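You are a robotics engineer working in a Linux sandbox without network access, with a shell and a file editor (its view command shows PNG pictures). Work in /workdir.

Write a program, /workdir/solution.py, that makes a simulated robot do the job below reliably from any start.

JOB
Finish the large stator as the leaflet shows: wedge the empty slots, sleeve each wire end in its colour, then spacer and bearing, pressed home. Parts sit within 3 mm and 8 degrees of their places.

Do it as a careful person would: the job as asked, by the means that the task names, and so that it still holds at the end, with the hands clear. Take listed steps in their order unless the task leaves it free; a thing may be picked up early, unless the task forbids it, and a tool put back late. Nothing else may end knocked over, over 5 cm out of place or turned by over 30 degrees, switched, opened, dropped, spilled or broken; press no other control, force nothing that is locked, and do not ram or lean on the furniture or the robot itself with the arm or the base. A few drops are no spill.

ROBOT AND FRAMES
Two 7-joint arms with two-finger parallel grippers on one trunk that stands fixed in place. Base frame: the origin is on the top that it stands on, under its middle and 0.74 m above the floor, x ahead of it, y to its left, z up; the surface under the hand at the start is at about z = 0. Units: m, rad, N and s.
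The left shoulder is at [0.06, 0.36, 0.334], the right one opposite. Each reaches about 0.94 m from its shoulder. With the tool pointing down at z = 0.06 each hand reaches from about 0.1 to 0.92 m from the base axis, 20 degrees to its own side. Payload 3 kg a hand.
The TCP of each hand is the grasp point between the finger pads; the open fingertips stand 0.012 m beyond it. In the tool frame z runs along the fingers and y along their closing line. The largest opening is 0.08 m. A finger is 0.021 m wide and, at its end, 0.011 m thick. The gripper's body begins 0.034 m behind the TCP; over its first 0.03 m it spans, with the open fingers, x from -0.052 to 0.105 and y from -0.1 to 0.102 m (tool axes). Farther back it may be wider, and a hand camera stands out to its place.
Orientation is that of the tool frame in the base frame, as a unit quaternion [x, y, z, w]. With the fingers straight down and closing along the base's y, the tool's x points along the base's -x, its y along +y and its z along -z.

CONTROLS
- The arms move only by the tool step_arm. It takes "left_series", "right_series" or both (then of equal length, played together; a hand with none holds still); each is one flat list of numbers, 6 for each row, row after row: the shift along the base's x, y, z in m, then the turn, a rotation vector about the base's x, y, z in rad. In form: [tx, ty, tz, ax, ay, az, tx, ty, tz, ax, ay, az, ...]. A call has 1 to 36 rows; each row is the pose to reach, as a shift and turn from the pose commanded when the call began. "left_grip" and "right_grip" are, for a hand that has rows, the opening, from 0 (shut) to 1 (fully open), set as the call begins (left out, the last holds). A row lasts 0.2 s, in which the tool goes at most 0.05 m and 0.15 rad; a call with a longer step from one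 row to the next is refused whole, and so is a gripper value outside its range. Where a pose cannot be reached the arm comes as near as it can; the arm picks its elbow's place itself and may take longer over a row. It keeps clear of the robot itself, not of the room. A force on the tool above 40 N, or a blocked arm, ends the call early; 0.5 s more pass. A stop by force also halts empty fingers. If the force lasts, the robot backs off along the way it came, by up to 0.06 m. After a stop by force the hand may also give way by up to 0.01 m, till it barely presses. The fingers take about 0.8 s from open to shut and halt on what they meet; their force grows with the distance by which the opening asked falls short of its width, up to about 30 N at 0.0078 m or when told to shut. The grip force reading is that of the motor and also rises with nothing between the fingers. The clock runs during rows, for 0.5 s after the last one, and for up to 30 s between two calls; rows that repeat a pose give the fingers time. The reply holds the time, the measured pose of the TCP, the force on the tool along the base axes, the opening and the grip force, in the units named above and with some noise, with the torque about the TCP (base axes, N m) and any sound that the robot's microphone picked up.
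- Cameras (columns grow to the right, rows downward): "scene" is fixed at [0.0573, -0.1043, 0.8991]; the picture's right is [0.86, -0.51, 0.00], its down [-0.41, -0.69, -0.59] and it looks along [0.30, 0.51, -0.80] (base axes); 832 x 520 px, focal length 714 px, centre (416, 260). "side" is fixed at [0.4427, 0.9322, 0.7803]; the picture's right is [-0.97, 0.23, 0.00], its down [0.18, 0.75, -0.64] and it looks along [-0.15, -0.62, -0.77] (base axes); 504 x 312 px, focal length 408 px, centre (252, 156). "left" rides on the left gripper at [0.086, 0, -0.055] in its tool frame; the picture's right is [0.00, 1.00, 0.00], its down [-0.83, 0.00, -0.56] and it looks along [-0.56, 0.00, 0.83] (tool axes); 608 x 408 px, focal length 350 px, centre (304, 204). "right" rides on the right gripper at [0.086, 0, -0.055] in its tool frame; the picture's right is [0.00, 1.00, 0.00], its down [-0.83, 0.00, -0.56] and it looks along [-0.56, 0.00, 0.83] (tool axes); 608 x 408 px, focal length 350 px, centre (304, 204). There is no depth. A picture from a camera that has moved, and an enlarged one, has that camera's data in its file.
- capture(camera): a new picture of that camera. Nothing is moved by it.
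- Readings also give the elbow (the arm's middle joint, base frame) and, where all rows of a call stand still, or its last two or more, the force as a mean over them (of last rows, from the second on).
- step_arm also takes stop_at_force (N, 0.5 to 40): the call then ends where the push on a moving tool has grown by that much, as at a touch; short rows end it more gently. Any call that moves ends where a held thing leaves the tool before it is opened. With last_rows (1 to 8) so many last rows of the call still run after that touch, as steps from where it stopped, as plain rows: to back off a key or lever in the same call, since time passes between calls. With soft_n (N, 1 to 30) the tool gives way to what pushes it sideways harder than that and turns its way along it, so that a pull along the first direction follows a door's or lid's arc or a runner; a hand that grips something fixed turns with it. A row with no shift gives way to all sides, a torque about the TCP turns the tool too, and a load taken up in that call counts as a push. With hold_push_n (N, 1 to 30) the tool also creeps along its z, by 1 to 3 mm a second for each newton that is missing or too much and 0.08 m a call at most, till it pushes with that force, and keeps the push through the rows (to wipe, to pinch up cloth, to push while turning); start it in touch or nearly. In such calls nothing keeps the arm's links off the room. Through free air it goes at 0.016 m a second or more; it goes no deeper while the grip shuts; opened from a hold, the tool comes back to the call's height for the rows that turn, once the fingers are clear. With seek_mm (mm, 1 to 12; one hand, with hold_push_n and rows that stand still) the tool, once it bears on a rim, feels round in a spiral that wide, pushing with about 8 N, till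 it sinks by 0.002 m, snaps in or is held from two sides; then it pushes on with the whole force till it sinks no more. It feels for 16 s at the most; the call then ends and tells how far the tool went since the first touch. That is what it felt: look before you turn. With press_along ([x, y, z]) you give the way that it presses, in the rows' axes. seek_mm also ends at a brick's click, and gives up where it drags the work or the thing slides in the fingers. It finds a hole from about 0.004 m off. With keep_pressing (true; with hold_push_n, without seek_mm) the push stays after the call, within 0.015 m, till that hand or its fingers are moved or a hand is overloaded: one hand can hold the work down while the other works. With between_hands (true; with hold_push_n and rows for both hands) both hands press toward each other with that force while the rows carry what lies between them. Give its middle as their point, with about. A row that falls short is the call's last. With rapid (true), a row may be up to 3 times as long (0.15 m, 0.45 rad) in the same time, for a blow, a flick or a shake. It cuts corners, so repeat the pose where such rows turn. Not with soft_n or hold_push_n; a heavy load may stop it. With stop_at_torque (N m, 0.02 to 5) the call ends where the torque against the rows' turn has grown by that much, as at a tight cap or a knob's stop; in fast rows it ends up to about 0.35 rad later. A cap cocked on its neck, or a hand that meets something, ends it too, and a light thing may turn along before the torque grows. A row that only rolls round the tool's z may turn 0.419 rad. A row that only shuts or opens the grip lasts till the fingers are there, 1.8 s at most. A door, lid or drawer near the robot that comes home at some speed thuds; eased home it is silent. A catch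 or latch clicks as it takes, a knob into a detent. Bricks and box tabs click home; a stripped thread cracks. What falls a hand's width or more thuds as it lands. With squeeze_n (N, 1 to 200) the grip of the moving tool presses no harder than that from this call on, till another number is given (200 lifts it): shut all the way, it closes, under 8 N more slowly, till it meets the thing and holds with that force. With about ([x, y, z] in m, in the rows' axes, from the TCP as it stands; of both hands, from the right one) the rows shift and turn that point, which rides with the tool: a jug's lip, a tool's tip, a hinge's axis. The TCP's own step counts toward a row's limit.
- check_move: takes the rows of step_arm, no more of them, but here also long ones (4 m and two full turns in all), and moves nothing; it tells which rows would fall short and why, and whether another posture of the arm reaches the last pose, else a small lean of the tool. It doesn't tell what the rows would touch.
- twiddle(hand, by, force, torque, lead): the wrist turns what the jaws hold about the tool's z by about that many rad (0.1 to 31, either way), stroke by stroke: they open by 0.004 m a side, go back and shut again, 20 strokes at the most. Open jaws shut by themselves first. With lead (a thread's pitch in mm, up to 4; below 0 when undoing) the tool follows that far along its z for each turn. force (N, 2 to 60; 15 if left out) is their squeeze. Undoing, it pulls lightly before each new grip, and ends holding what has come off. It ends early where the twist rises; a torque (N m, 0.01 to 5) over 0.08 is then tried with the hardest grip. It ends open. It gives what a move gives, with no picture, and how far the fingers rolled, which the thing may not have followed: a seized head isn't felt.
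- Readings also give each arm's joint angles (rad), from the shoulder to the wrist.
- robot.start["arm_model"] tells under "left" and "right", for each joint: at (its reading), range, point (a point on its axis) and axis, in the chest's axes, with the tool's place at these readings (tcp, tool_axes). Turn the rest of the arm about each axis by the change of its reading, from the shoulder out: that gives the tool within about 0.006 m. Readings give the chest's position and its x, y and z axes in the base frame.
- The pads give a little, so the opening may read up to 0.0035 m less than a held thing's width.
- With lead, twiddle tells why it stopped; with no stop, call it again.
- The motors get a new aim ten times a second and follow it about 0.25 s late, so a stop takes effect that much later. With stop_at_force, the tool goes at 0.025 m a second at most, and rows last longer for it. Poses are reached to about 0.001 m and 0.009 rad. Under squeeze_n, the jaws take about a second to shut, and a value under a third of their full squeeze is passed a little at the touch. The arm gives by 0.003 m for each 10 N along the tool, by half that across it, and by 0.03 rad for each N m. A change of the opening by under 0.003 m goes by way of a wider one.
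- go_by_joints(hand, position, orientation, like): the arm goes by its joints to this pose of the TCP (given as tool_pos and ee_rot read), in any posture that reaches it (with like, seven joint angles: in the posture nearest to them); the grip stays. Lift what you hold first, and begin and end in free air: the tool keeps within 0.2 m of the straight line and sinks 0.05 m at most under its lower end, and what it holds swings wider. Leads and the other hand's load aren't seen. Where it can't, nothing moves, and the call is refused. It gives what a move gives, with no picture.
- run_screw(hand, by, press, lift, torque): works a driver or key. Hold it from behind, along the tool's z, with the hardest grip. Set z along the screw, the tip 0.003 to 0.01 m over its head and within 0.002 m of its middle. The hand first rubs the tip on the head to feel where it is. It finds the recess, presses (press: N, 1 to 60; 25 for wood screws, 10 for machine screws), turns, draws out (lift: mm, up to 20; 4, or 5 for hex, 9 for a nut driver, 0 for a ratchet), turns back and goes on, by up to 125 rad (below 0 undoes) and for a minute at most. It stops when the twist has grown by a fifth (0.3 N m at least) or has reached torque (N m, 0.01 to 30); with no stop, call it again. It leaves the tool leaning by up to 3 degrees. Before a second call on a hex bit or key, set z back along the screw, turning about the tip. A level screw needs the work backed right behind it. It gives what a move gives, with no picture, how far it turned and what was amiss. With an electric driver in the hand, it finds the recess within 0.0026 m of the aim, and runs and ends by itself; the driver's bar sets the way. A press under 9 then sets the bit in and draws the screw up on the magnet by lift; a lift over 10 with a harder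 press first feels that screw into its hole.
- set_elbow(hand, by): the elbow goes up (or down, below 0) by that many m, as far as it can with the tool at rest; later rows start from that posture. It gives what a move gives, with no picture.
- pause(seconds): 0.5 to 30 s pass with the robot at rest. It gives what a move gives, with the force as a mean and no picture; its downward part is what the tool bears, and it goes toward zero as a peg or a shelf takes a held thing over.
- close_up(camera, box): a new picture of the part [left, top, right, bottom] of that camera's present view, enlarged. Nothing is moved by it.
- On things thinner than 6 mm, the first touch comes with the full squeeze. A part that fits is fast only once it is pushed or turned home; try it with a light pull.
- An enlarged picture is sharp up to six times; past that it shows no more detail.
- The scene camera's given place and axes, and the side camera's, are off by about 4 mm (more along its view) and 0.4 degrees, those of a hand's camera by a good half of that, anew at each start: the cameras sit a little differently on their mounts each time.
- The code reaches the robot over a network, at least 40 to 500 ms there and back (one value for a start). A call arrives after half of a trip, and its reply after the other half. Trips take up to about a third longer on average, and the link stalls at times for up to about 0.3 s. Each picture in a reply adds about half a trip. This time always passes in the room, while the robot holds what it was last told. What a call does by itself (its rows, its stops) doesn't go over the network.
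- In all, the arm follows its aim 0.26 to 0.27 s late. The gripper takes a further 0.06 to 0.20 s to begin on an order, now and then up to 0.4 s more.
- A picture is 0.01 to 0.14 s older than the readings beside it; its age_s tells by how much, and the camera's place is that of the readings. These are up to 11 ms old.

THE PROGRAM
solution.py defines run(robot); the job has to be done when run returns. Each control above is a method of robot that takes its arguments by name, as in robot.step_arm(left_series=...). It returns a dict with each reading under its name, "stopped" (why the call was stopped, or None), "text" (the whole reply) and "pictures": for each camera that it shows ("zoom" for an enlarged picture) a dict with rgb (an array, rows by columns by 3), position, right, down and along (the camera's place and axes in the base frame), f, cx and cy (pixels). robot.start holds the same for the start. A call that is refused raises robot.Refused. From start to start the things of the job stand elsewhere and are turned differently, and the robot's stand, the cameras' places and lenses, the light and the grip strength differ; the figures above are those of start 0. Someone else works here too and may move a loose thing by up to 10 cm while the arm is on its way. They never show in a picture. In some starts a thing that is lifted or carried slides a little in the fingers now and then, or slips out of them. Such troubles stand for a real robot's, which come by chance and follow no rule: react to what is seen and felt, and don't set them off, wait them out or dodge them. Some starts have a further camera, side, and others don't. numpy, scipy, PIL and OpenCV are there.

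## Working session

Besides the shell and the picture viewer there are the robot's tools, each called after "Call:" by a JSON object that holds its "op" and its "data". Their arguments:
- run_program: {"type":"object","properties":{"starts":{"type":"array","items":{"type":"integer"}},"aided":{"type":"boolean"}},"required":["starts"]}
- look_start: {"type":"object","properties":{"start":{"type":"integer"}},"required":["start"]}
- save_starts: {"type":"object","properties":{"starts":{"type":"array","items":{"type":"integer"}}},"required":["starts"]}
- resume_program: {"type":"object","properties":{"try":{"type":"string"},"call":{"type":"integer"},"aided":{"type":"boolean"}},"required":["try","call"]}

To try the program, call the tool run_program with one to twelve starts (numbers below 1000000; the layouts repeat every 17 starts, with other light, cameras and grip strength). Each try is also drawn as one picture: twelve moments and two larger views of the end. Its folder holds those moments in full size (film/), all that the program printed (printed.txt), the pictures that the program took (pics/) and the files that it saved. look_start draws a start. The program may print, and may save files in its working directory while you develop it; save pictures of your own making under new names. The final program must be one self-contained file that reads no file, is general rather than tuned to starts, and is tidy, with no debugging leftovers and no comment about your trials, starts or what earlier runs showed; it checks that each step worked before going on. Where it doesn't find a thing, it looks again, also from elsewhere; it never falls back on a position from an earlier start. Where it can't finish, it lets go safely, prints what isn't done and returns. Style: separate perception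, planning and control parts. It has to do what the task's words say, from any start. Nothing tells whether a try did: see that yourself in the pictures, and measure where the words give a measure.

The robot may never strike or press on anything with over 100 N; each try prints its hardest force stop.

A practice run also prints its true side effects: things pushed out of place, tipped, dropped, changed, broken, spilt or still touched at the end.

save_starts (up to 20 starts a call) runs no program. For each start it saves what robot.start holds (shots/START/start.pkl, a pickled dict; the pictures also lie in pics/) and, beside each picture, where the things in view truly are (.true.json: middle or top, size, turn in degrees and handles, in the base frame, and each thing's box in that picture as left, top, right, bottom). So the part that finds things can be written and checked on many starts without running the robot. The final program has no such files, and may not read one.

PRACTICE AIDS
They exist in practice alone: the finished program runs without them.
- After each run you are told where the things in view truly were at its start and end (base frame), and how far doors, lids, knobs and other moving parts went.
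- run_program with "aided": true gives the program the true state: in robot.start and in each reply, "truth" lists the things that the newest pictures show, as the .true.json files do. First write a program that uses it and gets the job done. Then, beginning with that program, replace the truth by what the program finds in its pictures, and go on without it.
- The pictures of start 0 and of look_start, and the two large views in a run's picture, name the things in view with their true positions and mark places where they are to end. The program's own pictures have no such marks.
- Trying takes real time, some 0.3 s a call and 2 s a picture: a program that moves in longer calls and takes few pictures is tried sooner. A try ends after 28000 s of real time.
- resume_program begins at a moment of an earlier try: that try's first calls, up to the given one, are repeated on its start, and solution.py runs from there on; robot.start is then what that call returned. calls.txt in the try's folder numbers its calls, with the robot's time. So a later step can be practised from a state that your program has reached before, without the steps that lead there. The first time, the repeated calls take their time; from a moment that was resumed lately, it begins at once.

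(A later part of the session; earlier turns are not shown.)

View /tmp/m1.png

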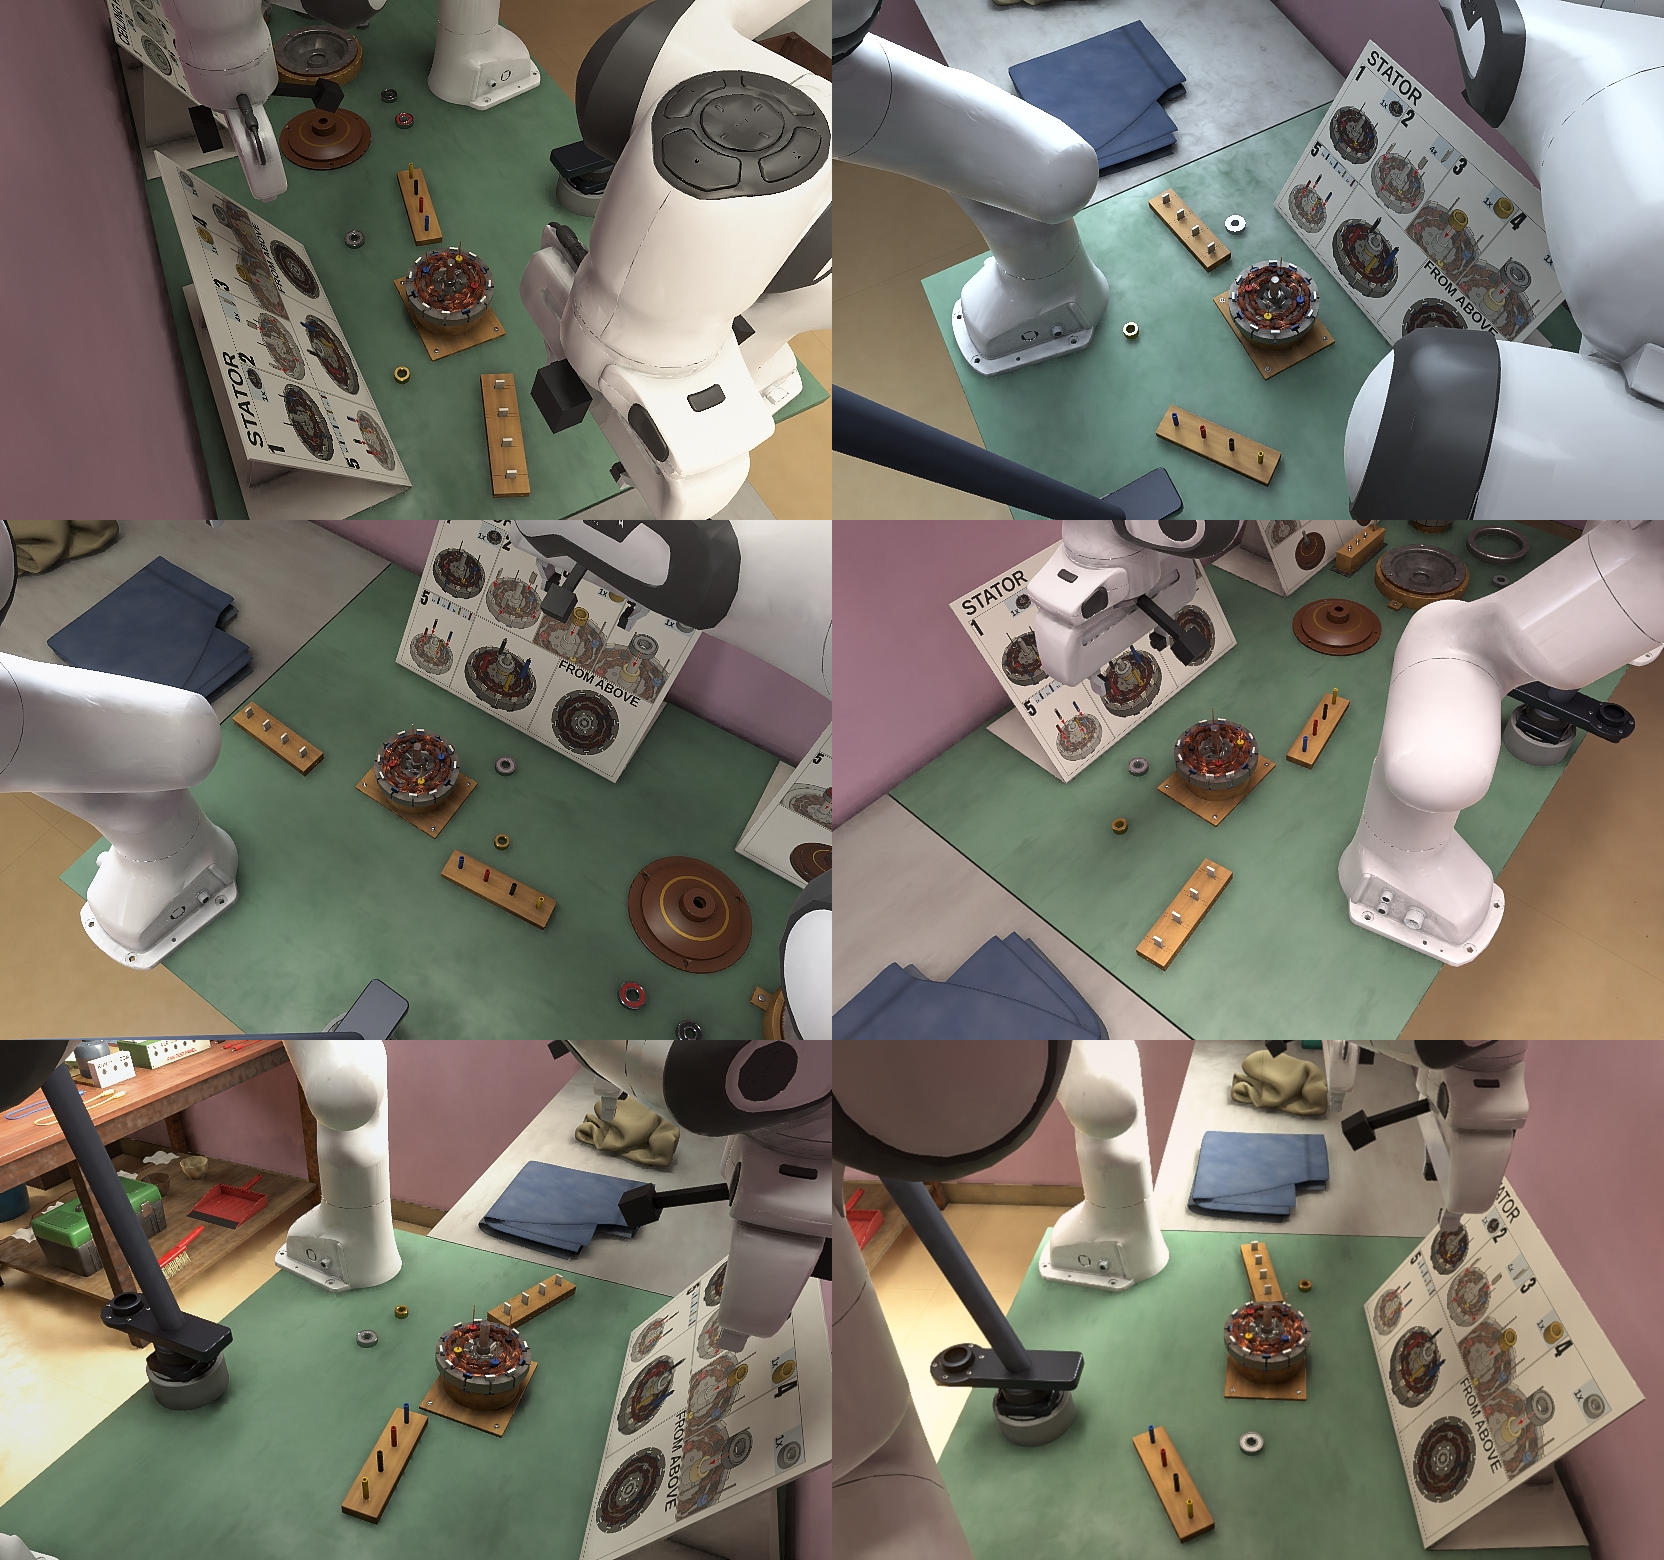

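View /tmp/m2.png

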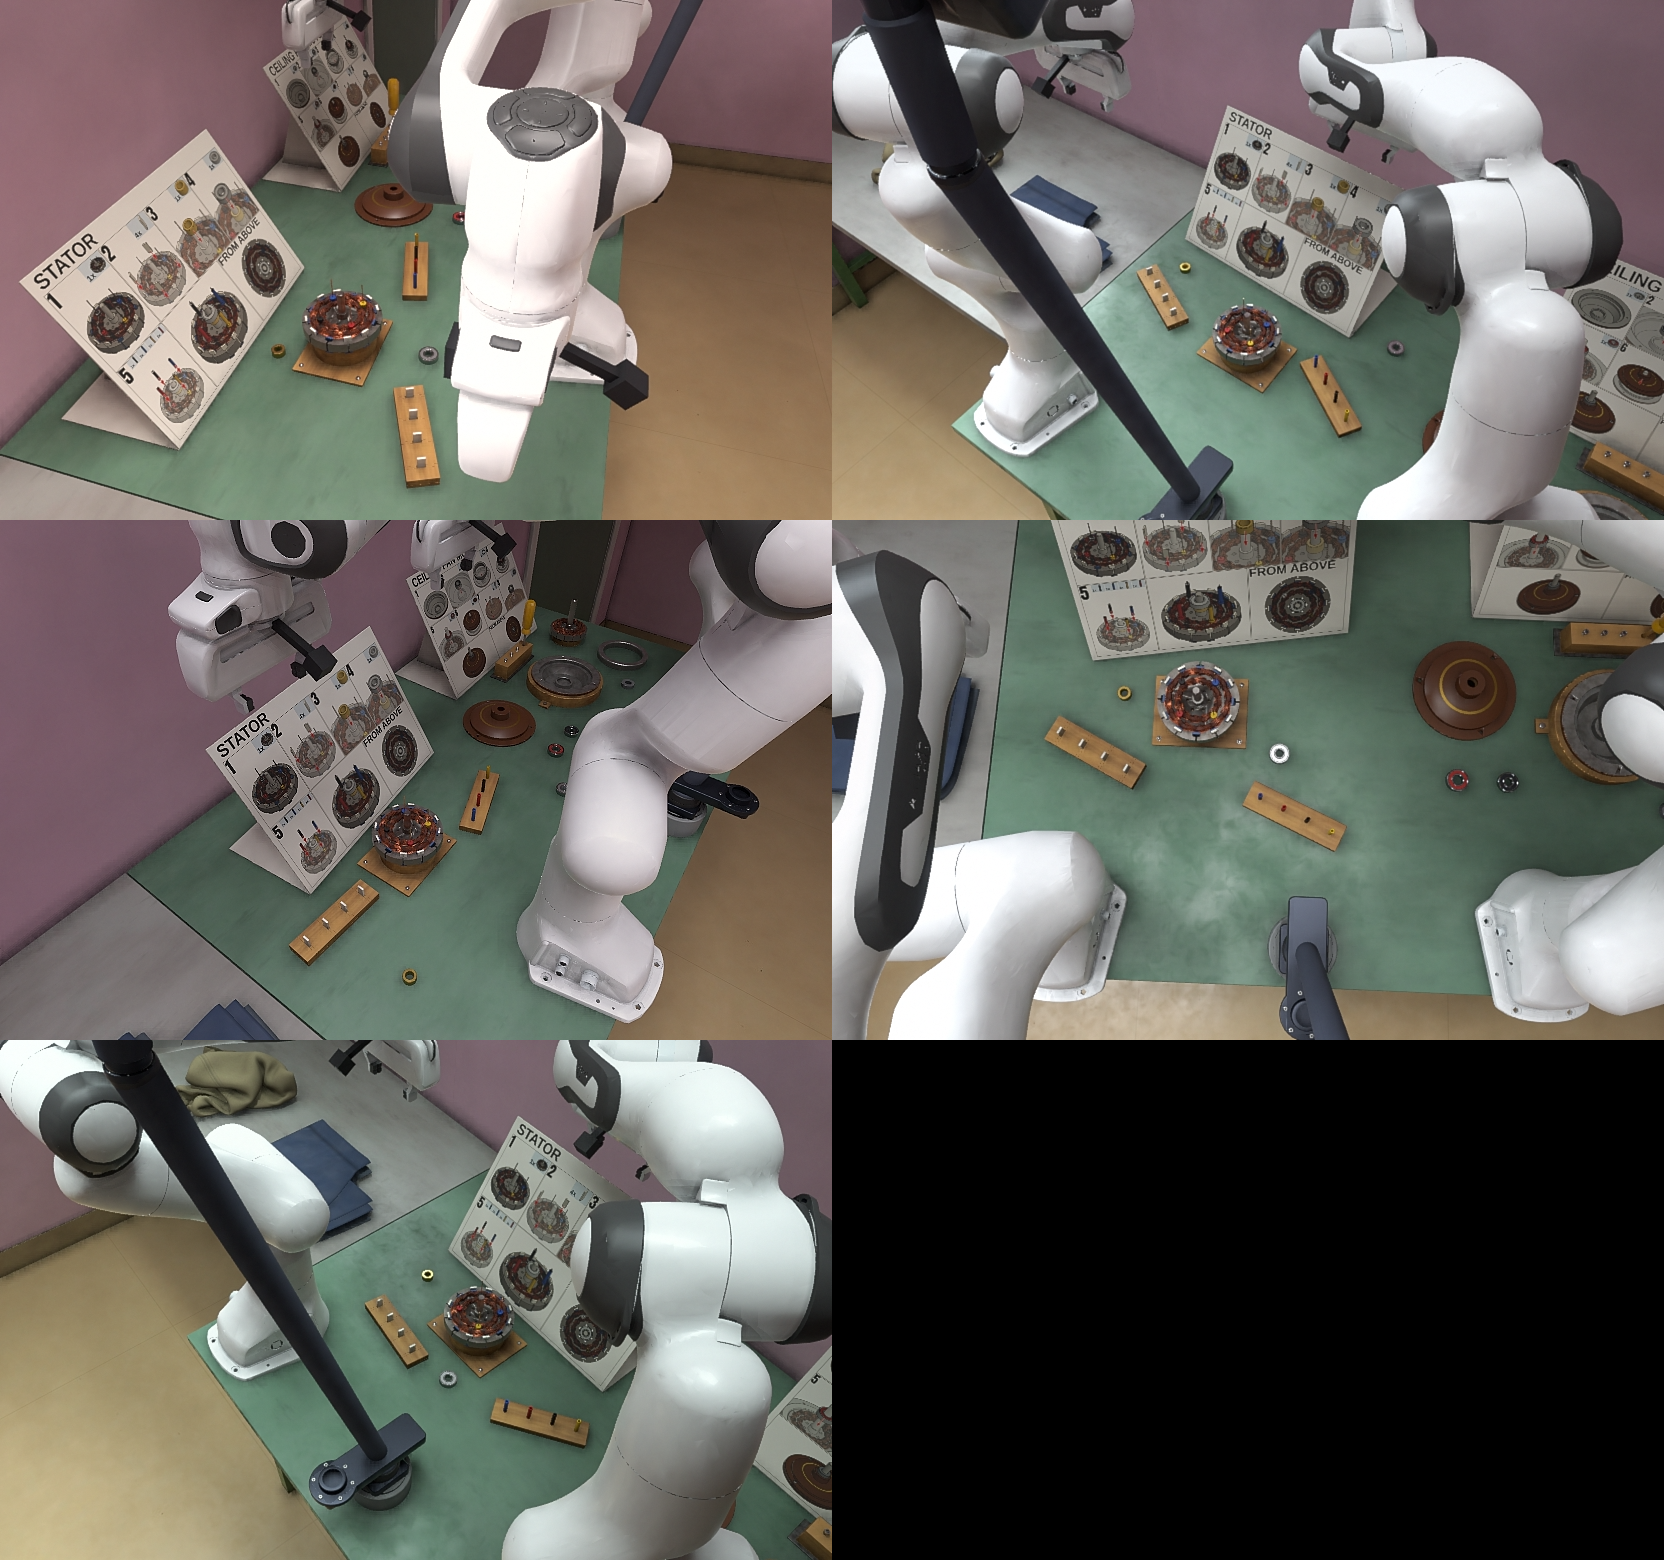

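```bash
mkdir -p /workdir/dev; cd /workdir; cat > dev/base.py <<'E'
import numpy as np, cv2, pickle, json
from scipy.spatial.transform import Rotation as Rot
from PIL import Image
DOWN = Rot.from_quat([0,1,0,0])
def down(yaw): return Rot.from_euler('z',yaw)*DOWN
class Arm:
    def __init__(s, robot, hand):
        s.r=robot; s.h=hand; s.last=robot.start
        s.p=np.array(robot.start[hand+'_tool_pos']); s.R=Rot.from_quat(robot.start[hand+'_ee_rot'])
    def move(s,p=None,R=None,grip=None,step=0.04,astep=0.13,hold=0,**kw):
        p=s.p if p is None else np.array(p,float); R=s.R if R is None else R
        d=p-s.p; w=(R*s.R.inv()).as_rotvec()
        n=max(1,int(np.ceil(max(np.linalg.norm(d)/step,np.linalg.norm(w)/astep))))
        assert n+hold<=36,n
        rows=[np.r_[d,w]*(i+1)/n for i in range(n)]+[np.r_[d,w]]*hold
        a={s.h+'_series':[float(x) for x in np.ravel(rows)]}
        if grip is not None: a[s.h+'_grip']=grip
        o=s.r.step_arm(**a,**kw); s.last=o
        if o['stopped']:
            s.p=np.array(o[s.h+'_tool_pos']); s.R=Rot.from_quat(o[s.h+'_ee_rot'])
        else: s.p=p; s.R=R
        return o
    def meas(s): return np.array(s.last[s.h+'_tool_pos'])
def save(name,pic):
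    Image.fromarray(pic['rgb']).save(name+'.png')
    json.dump({k:(v.tolist() if hasattr(v,'tolist') else v) for k,v in pic.items() if k!='rgb'},open(name+'.json','w'))
E
cat dev/base.py > solution.py; cat >> solution.py <<'E'
def run(robot):
    print(json.dumps(robot.start.get('truth'))[:6000])
    A=Arm(robot,'left')
    o=robot.close_up(camera='scene',box=[460,20,750,370]); print(o['text']); print(o['pictures'].keys(), {k:v for k,v in o['pictures']['zoom'].items() if k!='rgb'}, o['pictures']['zoom']['rgb'].shape)
    # leaflet
    o=A.move([0.36,0.37,0.33],Rot.from_euler('y',-0.55)*DOWN); print(o['text']); print(o['pictures'].keys())
    o=robot.capture(camera='left')
    for b in ([100,60,304,260],[304,60,508,260],[100,200,304,400],[304,200,508,400]):
        o=robot.close_up(camera='left',box=b)
    print(o['text'])
    # stator from above
    R=Rot.from_euler('y',0.594)*DOWN
    c=np.array([0.36,0.37,0.30])
    o=A.move(c-R.apply([0.086,0,-0.055]),R); print(o['text'])
    o=robot.capture(camera='left')
    o=robot.close_up(camera='left',box=[304-152,204-102,304+152,204+102])
    o=A.move([0.36,0.37,0.17],DOWN); print(o['text'])
    o=robot.capture(camera='left')
    print(json.dumps(o.get('truth'))[:6000])
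E
```

```text
(no output)
```

Call:
{"op": "run_program", "data": {"starts": [0], "aided": true}}

```text
start 0: the program ran to its end; ended at 9 s after 12 calls; force stops 0; side effects: none; picture: runs/002_start0/film.png
truly, at the start (base frame, m): red sleeve middle [0.407, 0.211, 0.03], turned -78.0 degrees; yellow sleeve middle [0.424, 0.133, 0.03], turned -78.0 degrees; blue sleeve middle [0.398, 0.25, 0.03], turned -78.0 degrees; black sleeve middle [0.415, 0.172, 0.03], turned -78.0 degrees; slot wedge middle [0.414, 0.618, 0.02], turned -110.0 degrees; slot wedge middle [0.4, 0.581, 0.02], turned -110.0 degrees; slot wedge middle [0.386, 0.543, 0.02], turned -110.0 degrees; slot wedge middle [0.373, 0.506, 0.02], turned -110.0 degrees; brass spacer middle [0.215, 0.593, 0.006], turned 100.0 degrees; shielded bearing middle [0.463, 0.315, 0.005], turned -26.0 degrees; large stator middle [0.36, 0.37, 0.061], turned -90.0 degrees; wedge rack middle [0.393, 0.562, 0.008], turned -110.0 degrees; upper motor cover middle [0.415, -0.055, 0.021], turned -70.0 degrees; cover screw middle [0.505, -0.235, 0.041], turned -90.0 degrees; stator leaflet middle [0.641, 0.367, 0.133], turned -89.0 degrees; ceiling fan motor leaflet middle [0.637, -0.28, 0.133], turned -90.0 degrees
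truly, at the end (base frame, m): red sleeve middle [0.407, 0.211, 0.03], turned -78.0 degrees; yellow sleeve middle [0.424, 0.133, 0.03], turned -78.0 degrees; blue sleeve middle [0.398, 0.25, 0.03], turned -78.0 degrees; black sleeve middle [0.415, 0.172, 0.03], turned -78.0 degrees; slot wedge middle [0.414, 0.618, 0.02], turned -110.0 degrees; slot wedge middle [0.4, 0.581, 0.02], turned -110.0 degrees; slot wedge middle [0.386, 0.543, 0.02], turned -110.0 degrees; slot wedge middle [0.373, 0.506, 0.02], turned -110.0 degrees; brass spacer middle [0.215, 0.593, 0.006], turned 100.0 degrees; shielded bearing middle [0.463, 0.315, 0.005], turned -26.0 degrees; large stator middle [0.36, 0.37, 0.061], turned -90.0 degrees; wedge rack middle [0.393, 0.562, 0.008], turned -110.0 degrees; sleeve rack middle [0.411, 0.191, 0.014], turned -78.0 degrees; stator leaflet middle [0.641, 0.367, 0.133], turned -89.0 degrees; upper motor cover middle [0.415, -0.055, 0.021], turned -70.0 degrees; cover screw middle [0.505, -0.235, 0.041], turned -90.0 degrees

right_elbow: [0.1683, -0.2826, 0.6309]
left joints allow a turn about the tool's z of: [0.0, -2.793]
chest position: [0.0, -0.0001, 0.3341]
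chest axes: [[1.0, 0.0, 0.0], [0.0, 1.0, 0.0], [0.0, 0.0, 1.0]]
[{"name": "red sleeve", "centre": [0.407, 0.211, 0.03], "size": [0.007, 0.007, 0.032], "yaw": -78.0, "tilt": 0, "foot_top_z": [0.014, 0.046]}, {"name": "yellow sleeve", "centre": [0.424, 0.133, 0.03], "size": [0.007, 0.007, 0.032], "yaw": -78.0, "tilt": 0, "foot_top_z": [0.014, 0.046]}, {"name": "blue sleeve", "centre": [0.398, 0.25, 0.03], "size": [0.007, 0.007, 0.032], "yaw": -78.0, "tilt": 0, "foot_top_z": [0.014, 0.046]}, {"name": "black sleeve", "centre": [0.415, 0.172, 0.03], "size": [0.007, 0.007, 0.032], "yaw": -78.0, "tilt": 0, "foot_top_z": [0.014, 0.046]}, {"name": "slot wedge", "centre": [0.414, 0.618, 0.02], "size": [0.003, 0.011, 0.028], "yaw": -110.0, "tilt": 0, "foot_top_z": [0.006, 0.034]}, {"name": "slot wedge", "centre": [0.4, 0.581, 0.02], "size": [0.003, 0.011, 0.028], "yaw": -110.0, "tilt": 0, "foot_top_z": [0.006, 0.034]}, {"name": "slot wedge", "centre": [0.386, 0.543, 0.02], "size": [0.003, 0.011, 0.028], "yaw": -110.0, "tilt": 0, "foot_top_z": [0.006, 0.034]}, {"name": "slot wedge", "centre": [0.373, 0.506, 0.02], "size": [0.003, 0.011, 0.028], "yaw": -110.0, "tilt": 0, "foot_top_z": [0.006, 0.034]}, {"name": "brass spacer", "centre": [0.215, 0.593, 0.006], "size": [0.022, 0.022, 0.012], "yaw": 100.0, "tilt": 0, "foot_top_z": [0.0, 0.012]}, {"name": "shielded bearing", "centre": [0.463, 0.315, 0.005], "size": [0.032, 0.032, 0.01], "yaw": -26.0, "tilt": 0, "foot_top_z": [0.0, 0.01]}, {"name": "large stator", "centre": [0.36, 0.37, 0.061], "size": [0.125, 0.125, 0.108], "yaw": -90.0, "tilt": 0, "foot_top_z": [0.007, 0.115]}, {"name": "wedge rack", "centre": [0.393, 0.562, 0.008], "size": [0.16, 0.044, 0.016], "yaw": -110.0, "tilt": 0, "foot_top_z": [0.0, 0.016]}, {"name": "sleeve rack",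 "centre": [0.411, 0.191, 0.014], "size": [0.16, 0.044, 0.028], "yaw": -78.0, "tilt": 0, "foot_top_z": [0.0, 0.028]}, {"name": "stator leaflet", "centre": [0.641, 0.367, 0.133], "size": [0.42, 0.193, 0.265], "yaw": -89.0, "tilt": 0, "foot_top_z": [0.0, 0.265]}, {"name": "upper motor cover", "centre": [0.415, -0.055, 0.021], "size": [0.165, 0.168, 0.042], "yaw": -70.0, "tilt": 0, "foot_top_z": [0.0, 0.042]}, {"name": "cover screw", "centre": [0.505, -0.235, 0.041], "size": [0.009, 0.009, 0.016], "yaw": -90.0, "tilt": 0, "foot_top_z": [0.033, 0.049]}]
```

```bash
cd /workdir/runs/002_start0; ls . pics film; cut -c1-300 printed.txt | sed -n 2,60p; cat calls.txt | cut -c1-200
```

```text
.:
calls.txt
film
film.png
pics
printed.txt
solution.py

film:
00_0s.png
01_0s.png
02_0s.png
03_6s.png
04_6s.png
05_6s.png
06_6s.png
07_6s.png
08_6s.png
09_9s.png
10_9s.png
11_9s.png

pics:
000_left.json
000_left.png
000_right.json
000_right.png
000_scene.json
000_scene.png
000_side.json
000_side.png
001_zoom.json
001_zoom.png
003_left.json
003_left.png
004_zoom.json
004_zoom.png
005_zoom.json
005_zoom.png
006_zoom.json
006_zoom.png
007_zoom.json
007_zoom.png
010_left.json
010_left.png
011_zoom.json
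011_zoom.png
013_left.json
013_left.png
1.49 times; it has an f, cx and cy of its own
dict_keys(['zoom']) {'position': array([ 0.0573, -0.1043,  0.8991]), 'right': array([ 0.8614, -0.5079,  0.    ]), 'down': array([-0.4082, -0.6924, -0.5949]), 'along': array([ 0.3021,  0.5124, -0.8038]), 'f': 1061.3, 'cx': 213.9, 'cy': 356.6, 'age_s': 0.021} (520, 832, 3)
time: 2.5
left_tool_pos: [0.3577, 0.377, 0.3302]
left_ee_rot: [0.001, 0.968, 0.001, 0.252]
left_contact_force: [-0.9, 0.7, 0.4]
left_torque: [-0.02, -0.02, 0.0]
left_width: 0.08
left_grasp_force: 0.1
left_joint angles: [0.782, -1.648, -0.82, 3.032, -1.159, 1.332, 0.714]
left_elbow: [-0.1227, 0.6292, 0.3659]
left hand out of reach, approached as far as the arm can: row 5 (row 5: joint 4 at its end (1 is at the shoulder); short by 0.008 m and 0.035 rad)
right_tool_pos: [0.5458, 0.003, 0.3475]
right_ee_rot: [0.001, 1.0, 0.0, 0.0]
right_contact_force: [1.4, -0.1, -0.3]
right_torque: [-0.01, 0.03, -0.02]
right_width: 0.0798
right_grasp_force: 0.1
right_joint angles: [0.564, 0.166, 0.084, 1.817, -0.016, 1.161, 0.653]
right_elbow: [0.1683, -0.2826, 0.6309]
left joints allow a turn about the tool's z of: [4.363, -1.222]
chest position: [0.0001, -0.0001, 0.3341]
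chest axes: [[1.0, -0.0002, 0.0], [0.0002, 1.0, 0.0], [0.0, 0.0, 1.0]]
dict_keys([])
2.04 times; it has an f, cx and cy of its own
time: 6.2
left_tool_pos: [0.398, 0.376, 0.206]
left_ee_rot: [0.0, 0.949, 0.0, -0.315]
left_contact_force: [0.9, -0.4, -0.7]
left_torque: [0.01, 0.02, -0.05]
left_width: 0.08
left_grasp_force: 0.0
left_joint angles: [1.543, -0.888, -1.503, 2.382, -0.634, 1.653, 0.613]
left_elbow: [0.1358, 0.6032, 0.5376]
right_tool_pos: [0.5457, 0.0031, 0.3476]
right_ee_rot: [0.0, 1.0, 0.0, 0.0]
right_contact_force: [-0.3, 0.3, 0.6]
right_torque: [0.02, 0.0, 0.02]
right_width: 0.0798
right_grasp_force: 0.2
right_joint angles: [0.564, 0.166, 0.084, 1.817, -0.016, 1.161, 0.653]
right_elbow: [0.1683, -0.2826, 0.6309]
left joints allow a turn about the tool's z of: [4.712, -1.92]
chest position: [0.0, -0.0001, 0.3341]
chest axes: [[1.0, 0.0, 0.0], [0.0, 1.0, 0.0], [0.0, 0.0, 1.0]]
time: 8.4
left_tool_pos: [0.3577, 0.3772, 0.17]
left_ee_rot: [0.002, 1.0, 0.0, -0.02]
left_contact_force: [-0.1, 0.0, 1.0]
left_torque: [0.01, 0.0, 0.03]
left_width: 0.08
left_grasp_force: 0.1
left_joint angles: [0.984, -1.044, -1.272, 2.906, -1.126, 1.157, 0.717]
left_elbow: [-0.0167, 0.6212, 0.5131]
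right_tool_pos: [0.5456, 0.0033, 0.3475]
right_ee_rot: [0.0, 1.0, 0.0, 0.0]
right_contact_force: [0.3, -0.4, 0.0]
right_torque: [0.01, 0.02, 0.0]
right_width: 0.0798
1 0.2 s close_up
2 2.5 s step_arm
3 2.7 s capture
4 2.9 s close_up
5 3.1 s close_up
6 3.4 s close_up
7 3.7 s close_up
8 6.2 s step_arm
9 6.4 s capture
10 6.7 s close_up
11 8.4 s step_arm
12 8.6 s capture
```

View /workdir/runs/002_start0/film.png

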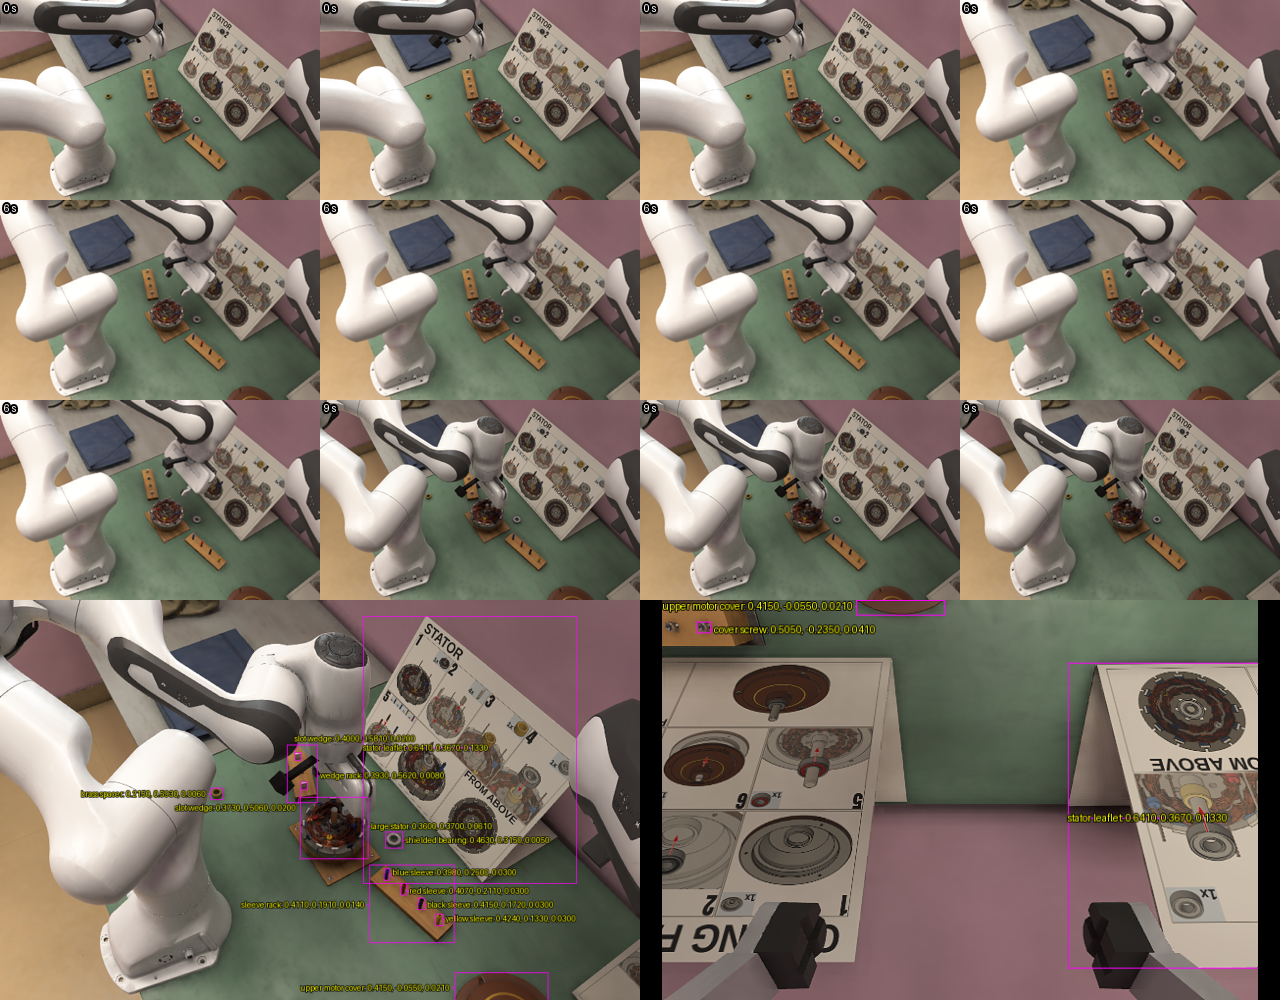

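```bash
cd /workdir/runs/002_start0/pics; python3 -c "
from PIL import Image
W=Image.new('RGB',(608*2,408*2))
for n,f in enumerate(['007_zoom','006_zoom','005_zoom','004_zoom']):
    im=Image.open(f+'.png'); print(im.size)
    W.paste(im.rotate(180),(608*(n%2),408*(n//2)))
W.save('/tmp/a.png')
W=Image.new('RGB',(608*2,408*2))
for n,f in enumerate(['003_left','010_left','011_zoom','013_left']):
    im=Image.open(f+'.png'); print(im.size)
    W.paste(im,(608*(n%2),408*(n//2)))
W.save('/tmp/b.png')
"; cat 011_zoom.json 010_left.json
```

```text
(608, 408)
(608, 408)
(608, 408)
(608, 408)
(608, 408)
(608, 408)
(608, 408)
(608, 408)
{"position": [0.3618, 0.3763, 0.3011], "right": [-0.0003, 1.0, -0.0011], "down": [0.9991, 0.0003, -0.0421], "along": [-0.0421, -0.0011, -0.9991], "f": 699.2, "cx": 304.0, "cy": 204.0, "age_s": 0.044}{"position": [0.362, 0.3761, 0.3012], "right": [0.0001, 1.0, -0.0015], "down": [0.999, -0.0001, -0.0435], "along": [-0.0435, -0.0015, -0.999], "f": 349.6, "cx": 304.0, "cy": 204.0, "age_s": 0.038}
```

View /tmp/a.png

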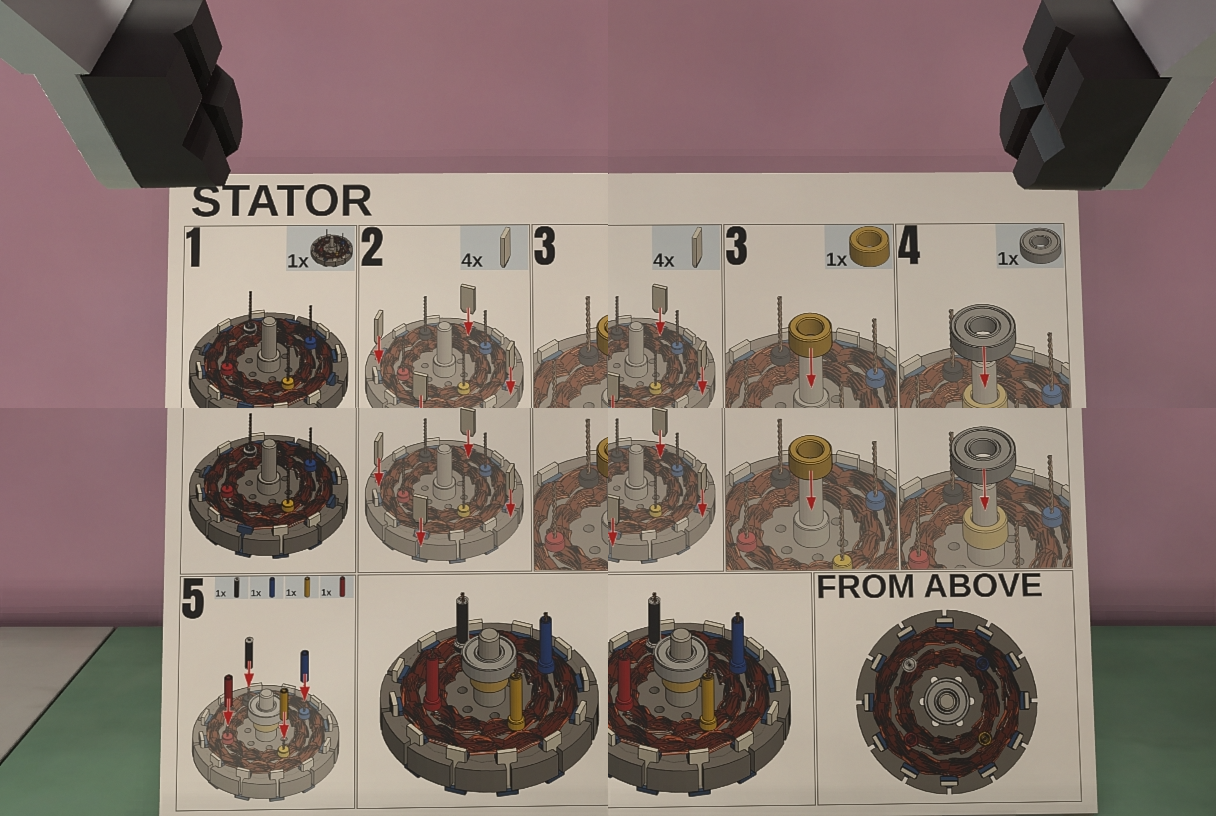

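View /tmp/b.png

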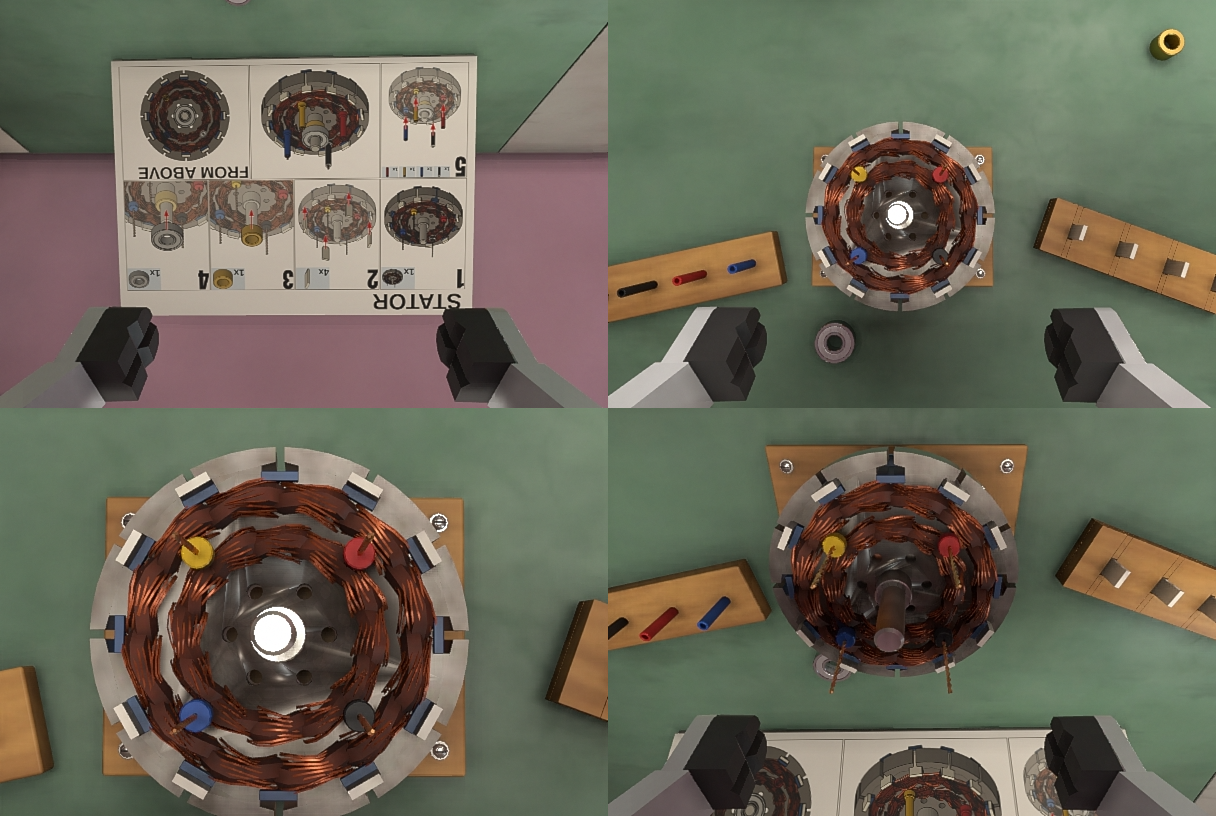

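```bash
cd /workdir
cat > dev/base.py <<'E'
import numpy as np, cv2, pickle, json
from scipy.spatial.transform import Rotation as Rot
from PIL import Image
DOWN = Rot.from_quat([0,1,0,0])
def down(yaw,tilt=0): return Rot.from_euler('z',yaw,degrees=True)*Rot.from_euler('y',tilt,degrees=True)*DOWN
class Arm:
    def __init__(s, robot, hand):
        s.r=robot; s.h=hand; s.last=robot.start
    @property
    def p(s): return np.array(s.last[s.h+'_tool_pos'])
    @property
    def R(s): return Rot.from_quat(s.last[s.h+'_ee_rot'])
    @property
    def F(s): return np.array(s.last[s.h+'_contact_force'])
    def rel(s,d=(0,0,0),w=(0,0,0),grip=None,step=0.04,astep=0.13,hold=0,**kw):
        d=np.array(d,float); w=np.array(w,float)
        n=max(1,int(np.ceil(max(np.linalg.norm(d)/step,np.linalg.norm(w)/astep))))
        assert n+hold<=36,n
        rows=[np.r_[d,w]*(i+1)/n for i in range(n)]+[np.r_[d,w]]*hold
        a={s.h+'_series':[float(x) for x in np.ravel(rows)]}
        if grip is not None: a[s.h+'_grip']=grip
        o=s.r.step_arm(**a,**kw); s.last=o
        for l in o['text'].split('\n'):
            if not l.split(':')[0] in o and 'joints allow' not in l: print('   !',l)
        return o
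    def move(s,p=None,R=None,**kw):
        d=np.zeros(3) if p is None else np.array(p,float)-s.p
        w=np.zeros(3) if R is None else (R*s.R.inv()).as_rotvec()
        return s.rel(d,w,**kw)
    def fine(s,p,R,n=3,**kw):
        for i in range(n):
            s.move(p,R,hold=2,**kw)
            e=(s.p-p)*1000; a=(s.R*R.inv()).as_rotvec()*1000
            if np.abs(e).max()<0.16 and np.abs(a).max()<3: break
        s.show('fine%d'%i,p,R)
    def show(s,tag='',p=None,R=None):
        o=s.last; h=s.h
        t='%s t=%.1f p=%s F=%s T=%s w=%.4f g=%.1f'%(tag,o['time'],o[h+'_tool_pos'],o[h+'_contact_force'],o[h+'_torque'],o[h+'_width'],o[h+'_grasp_force'])
        if p is not None: t+=' err=%s %s q=%s'%(np.round((s.p-p)*1000,1),np.round((s.R*R.inv()).as_rotvec()*1000),o[h+'_joint angles'])
        print(t)
    def zoom(s,name,P=None,k=1):
        if P is None: u,v=304,204
        else:
            d=s.R.inv().apply(np.array(P)-s.p)-[0.086,0,-0.055]
            z=d@[-0.5611,0,0.8277]; u=304+349.6*d[1]/z; v=204+349.6*(d@[-0.8277,0,-0.5611])/z
        w,h=304/k,204/k
        u=np.clip(u,w,608-w); v=np.clip(v,h,408-h)
        if k==1: o=s.r.capture(camera=s.h); pic=o['pictures'][s.h]
        else: o=s.r.close_up(camera=s.h,box=[int(u-w),int(v-h),int(u+w),int(v+h)]); pic=o['pictures']['zoom']
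        save(name,pic,o); return pic
def save(name,pic,o=None):
    Image.fromarray(pic['rgb']).save(name+'.png')
    d={k:(v.tolist() if hasattr(v,'tolist') else v) for k,v in pic.items() if k!='rgb'}
    if o: d['read']={k:v for k,v in o.items() if k not in('pictures','text','truth')}
    json.dump(d,open(name+'.json','w'))
def truth(o,name): return [t for t in o['truth'] if name in t['name']]
E
cat dev/base.py > solution.py; cat >> solution.py <<'E'
def run(robot):
    A=Arm(robot,'left')
    C=np.array([0.36,0.17,0.0])
    A.move(C+[0,0,0.25],down(0))
    for i in range(4):
        A.show('settle',C+[0,0,0.25],down(0)); A.last=robot.pause(seconds=0.5)
    for i in range(4):
        A.move(C+[0,0,0.25],down(0),hold=2); A.show('corr',C+[0,0,0.25],down(0))
    n=0
    for yaw,tilt,z,off in [(0,0,0.16,0.0),(-90,0,0.16,0.0),(-150,0,0.16,0.0),(-90,34,0.16,0.05),(0,34,0.16,0.05),(0,-25,0.15,-0.03),(60,0,0.16,0.0)]:
        R=down(yaw,tilt); p=C+[0,0,z]+Rot.from_euler('z',yaw,degrees=True).apply([off,0,0])
        A.fine(p,R)
        A.zoom('v%d_all'%n,C+[0,0,0.075],1.5)
        for j,a in enumerate((0,90,180,270)):
            P=C+[0.05*np.cos(np.radians(a)),0.05*np.sin(np.radians(a)),0.07]
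            if n in (0,1,3,4,5): A.zoom('v%d_%d'%(n,j),P,4)
        A.zoom('v%d_c'%n,C+[0,0,0.095],3)
        n+=1
    A.move(C+[0,0,0.2],down(0))
    A.rel(grip=0,hold=5); A.show('shut'); A.zoom('shut',A.p,3)
    o=robot.close_up(camera='scene',box=[0,0,832,520])
E
```

```text
(no output)
```

Call:
{"op": "run_program", "data": {"starts": [5]}}

```text
start 5: the program ran to its end; ended at 79 s after 68 calls; force stops 0; side effects: none; picture: runs/003_start5/film.png
truly, at the start (base frame, m): red sleeve middle [0.444, -0.014, 0.03], turned -105.0 degrees; yellow sleeve middle [0.423, -0.091, 0.03], turned -105.0 degrees; blue sleeve middle [0.454, 0.025, 0.03], turned -105.0 degrees; black sleeve middle [0.434, -0.053, 0.03], turned -105.0 degrees; slot wedge middle [0.379, 0.416, 0.02], turned -119.0 degrees; slot wedge middle [0.36, 0.381, 0.02], turned -119.0 degrees; slot wedge middle [0.341, 0.346, 0.02], turned -119.0 degrees; slot wedge middle [0.321, 0.311, 0.02], turned -119.0 degrees; brass spacer middle [0.471, 0.256, 0.006], turned 6.0 degrees; shielded bearing middle [0.277, 0.049, 0.005], turned 122.0 degrees; stator leaflet middle [0.618, 0.196, 0.133], turned -91.0 degrees; folded blue shorts middle [0.33, 0.683, 0.024], turned -89.0 degrees; folded grey shorts middle [0.324, 0.674, 0.008], turned -91.0 degrees; large stator middle [0.36, 0.17, 0.061], turned -90.0 degrees; sleeve rack middle [0.439, -0.033, 0.014], turned -105.0 degrees; wedge rack middle [0.35, 0.363, 0.008], turned -119.0 degrees
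truly, at the end (base frame, m): red sleeve middle [0.444, -0.014, 0.03], turned -105.0 degrees; yellow sleeve middle [0.423, -0.091, 0.03], turned -105.0 degrees; blue sleeve middle [0.454, 0.025, 0.03], turned -105.0 degrees; black sleeve middle [0.434, -0.053, 0.03], turned -105.0 degrees; slot wedge middle [0.379, 0.416, 0.02], turned -119.0 degrees; slot wedge middle [0.36, 0.381, 0.02], turned -119.0 degrees; slot wedge middle [0.341, 0.346, 0.02], turned -119.0 degrees; slot wedge middle [0.321, 0.311, 0.02], turned -119.0 degrees; brass spacer middle [0.471, 0.256, 0.006], turned 6.0 degrees; shielded bearing middle [0.277, 0.049, 0.005], turned 122.0 degrees; large stator middle [0.36, 0.17, 0.061], turned -90.0 degrees; sleeve rack middle [0.439, -0.033, 0.014], turned -105.0 degrees; stator leaflet middle [0.618, 0.196, 0.133], turned -91.0 degrees; wedge rack middle [0.35, 0.363, 0.008], turned -119.0 degrees; upper motor cover middle [0.415, -0.255, 0.021], turned -70.0 degrees
 0.911, 0.255]
settle t=5.4 p=[0.3586, 0.1696, 0.2524] F=[0.4, 0.0, -0.9] T=[-0.01, 0.0, -0.02] w=0.0800 g=0.1 err=[-1.4 -0.4  2.4] [0. 0. 0.] q=[-0.01, -0.583, 0.606, 2.77, 0.408, 0.911, 0.255]
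settle t=6.8 p=[0.3586, 0.1696, 0.2524] F=[-0.3, -0.5, 0.0] T=[0.01, -0.01, 0.0] w=0.0800 g=0.0 err=[-1.4 -0.4  2.4] [0. 0. 0.] q=[-0.01, -0.583, 0.606, 2.77, 0.408, 0.911, 0.255]
corr t=9.5 p=[0.3599, 0.1698, 0.2491] F=[0.3, -0.4, -0.1] T=[0.01, 0.03, -0.01] w=0.0800 g=0.1 err=[-0.1 -0.2 -0.9] [0. 0. 0.] q=[-0.014, -0.569, 0.611, 2.77, 0.407, 0.895, 0.255]
corr t=11.1 p=[0.3599, 0.1698, 0.2491] F=[0.1, -0.3, -0.4] T=[0.0, 0.03, -0.04] w=0.0800 g=0.0 err=[-0.1 -0.2 -0.9] [0. 0. 0.] q=[-0.014, -0.569, 0.611, 2.77, 0.407, 0.895, 0.255]
corr t=12.5 p=[0.3607, 0.1704, 0.2509] F=[0.0, -0.2, 0.3] T=[-0.01, 0.01, -0.02] w=0.0800 g=0.0 err=[0.7 0.4 0.9] [0. 0. 0.] q=[-0.016, -0.572, 0.606, 2.768, 0.405, 0.902, 0.253]
corr t=14.0 p=[0.36, 0.1697, 0.2499] F=[0.5, 1.2, -1.0] T=[-0.02, 0.0, 0.01] w=0.0800 g=0.0 err=[ 0.  -0.3 -0.1] [0. 0. 0.] q=[-0.014, -0.571, 0.609, 2.77, 0.407, 0.899, 0.255]
fine2 t=18.8 p=[0.3596, 0.1712, 0.1613] F=[-0.1, 0.1, -0.3] T=[-0.02, 0.01, 0.02] w=0.0800 g=0.1 err=[-0.4  1.2  1.3] [0. 0. 0.] q=[-0.068, -0.304, 0.716, 2.852, 0.382, 0.555, 0.293]
fine2 t=30.1 p=[0.3597, 0.1697, 0.1598] F=[0.5, -0.1, -0.5] T=[0.01, 0.05, 0.01] w=0.0800 g=0.0 err=[-0.3 -0.3 -0.2] [-6. -3. -0.] q=[0.159, -0.26, 0.459, 2.862, 0.236, 0.518, -1.171]
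fine2 t=40.4 p=[0.3604, 0.1695, 0.1597] F=[0.6, -0.6, 0.0] T=[-0.01, 0.01, 0.01] w=0.0800 g=0.1 err=[ 0.4 -0.5 -0.3] [-5.  3.  3.] q=[0.33, -0.241, 0.262, 2.861, 0.138, 0.518, -2.147]
fine2 t=48.2 p=[0.3601, 0.1196, 0.1596] F=[0.1, 0.7, 0.8] T=[0.0, 0.03, 0.02] w=0.0800 g=0.0 err=[ 0.1 -0.4 -0.4] [-0.  1.  3.] q=[0.14, 0.093, 0.696, 2.457, -0.485, 1.138, -0.396]
fine2 t=57.0 p=[0.3861, 0.1446, 0.1595] F=[-0.8, 0.4, -0.1] T=[0.01, 0.01, 0.03] w=0.0800 g=0.0 err=[-23.9 -25.4  -0.5] [   3.    2. -753.] q=[-0.01, 0.201, 0.634, 2.316, -0.187, 1.269, 0.009]
fine2 t=64.4 p=[0.385, 0.1457, 0.1593] F=[0.1, -0.6, 0.3] T=[0.03, 0.01, 0.02] w=0.0800 g=0.1 err=[ 55.  -24.3   9.3] [ 377.  948. -667.] q=[-0.017, 0.171, 0.635, 2.347, -0.173, 1.223, 0.014]
fine2 t=72.0 p=[0.385, 0.1457, 0.1593] F=[-0.1, 0.6, -0.6] T=[0.01, 0.02, -0.01] w=0.0800 g=0.1 err=[ 25.  -24.3  -0.7] [  -84.   636. -1727.] q=[-0.017, 0.171, 0.635, 2.347, -0.173, 1.223, 0.014]
shut t=77.4 p=[0.385, 0.1457, 0.1592] F=[0.1, -0.9, 0.4] T=[0.01, -0.01, 0.02] w=0.0000 g=23.5
```

```bash
cd /workdir/runs/003_start5; grep '!' printed.txt | cut -c1-260; head -3 printed.txt; ls | tr '\n' ' '; ls /workdir
```

```text
settle t=2.8 p=[0.3583, 0.1697, 0.2523] F=[0.6, -0.1, -0.6] T=[-0.06, 0.01, -0.02] w=0.0800 g=0.1 err=[-1.7 -0.3  2.3] [6. 0. 2.] q=[-0.012, -0.583, 0.609, 2.77, 0.405, 0.911, 0.26]
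settle t=4.1 p=[0.3586, 0.1696, 0.2524] F=[0.1, -0.7, 0.4] T=[-0.01, -0.01, -0.02] w=0.0800 g=0.1 err=[-1.4 -0.4  2.4] [0. 0. 0.] q=[-0.01, -0.583, 0.606, 2.77, 0.408, 0.911, 0.255]
settle t=5.4 p=[0.3586, 0.1696, 0.2524] F=[0.4, 0.0, -0.9] T=[-0.01, 0.0, -0.02] w=0.0800 g=0.1 err=[-1.4 -0.4  2.4] [0. 0. 0.] q=[-0.01, -0.583, 0.606, 2.77, 0.408, 0.911, 0.255]
calls.txt film film.png pics printed.txt shut.json shut.png solution.py v0_0.json v0_0.png v0_1.json v0_1.png v0_2.json v0_2.png v0_3.json v0_3.png v0_all.json v0_all.png v0_c.json v0_c.png v1_0.json v1_0.png v1_1.json v1_1.png v1_2.json v1_2.png v1_3.json v1_3.png v1_all.json v1_all.png v1_c.json v1_c.png v2_all.json v2_all.png v2_c.json v2_c.png v3_0.json v3_0.png v3_1.json v3_1.png v3_2.json v3_2.png v3_3.json v3_3.png v3_all.json v3_all.png v3_c.json v3_c.png v4_0.json v4_0.png v4_1.json v4_1.png v4_2.json v4_2.png v4_3.json v4_3.png v4_all.json v4_all.png v4_c.json v4_c.png v5_0.json v5_0.png v5_1.json v5_1.png v5_2.json v5_2.png v5_3.json v5_3.png v5_all.json v5_all.png v5_c.json v5_c.png v6_all.json v6_all.png v6_c.json v6_c.png NOTES.md
dev
pics
runs
shots
solution.py
start0
```

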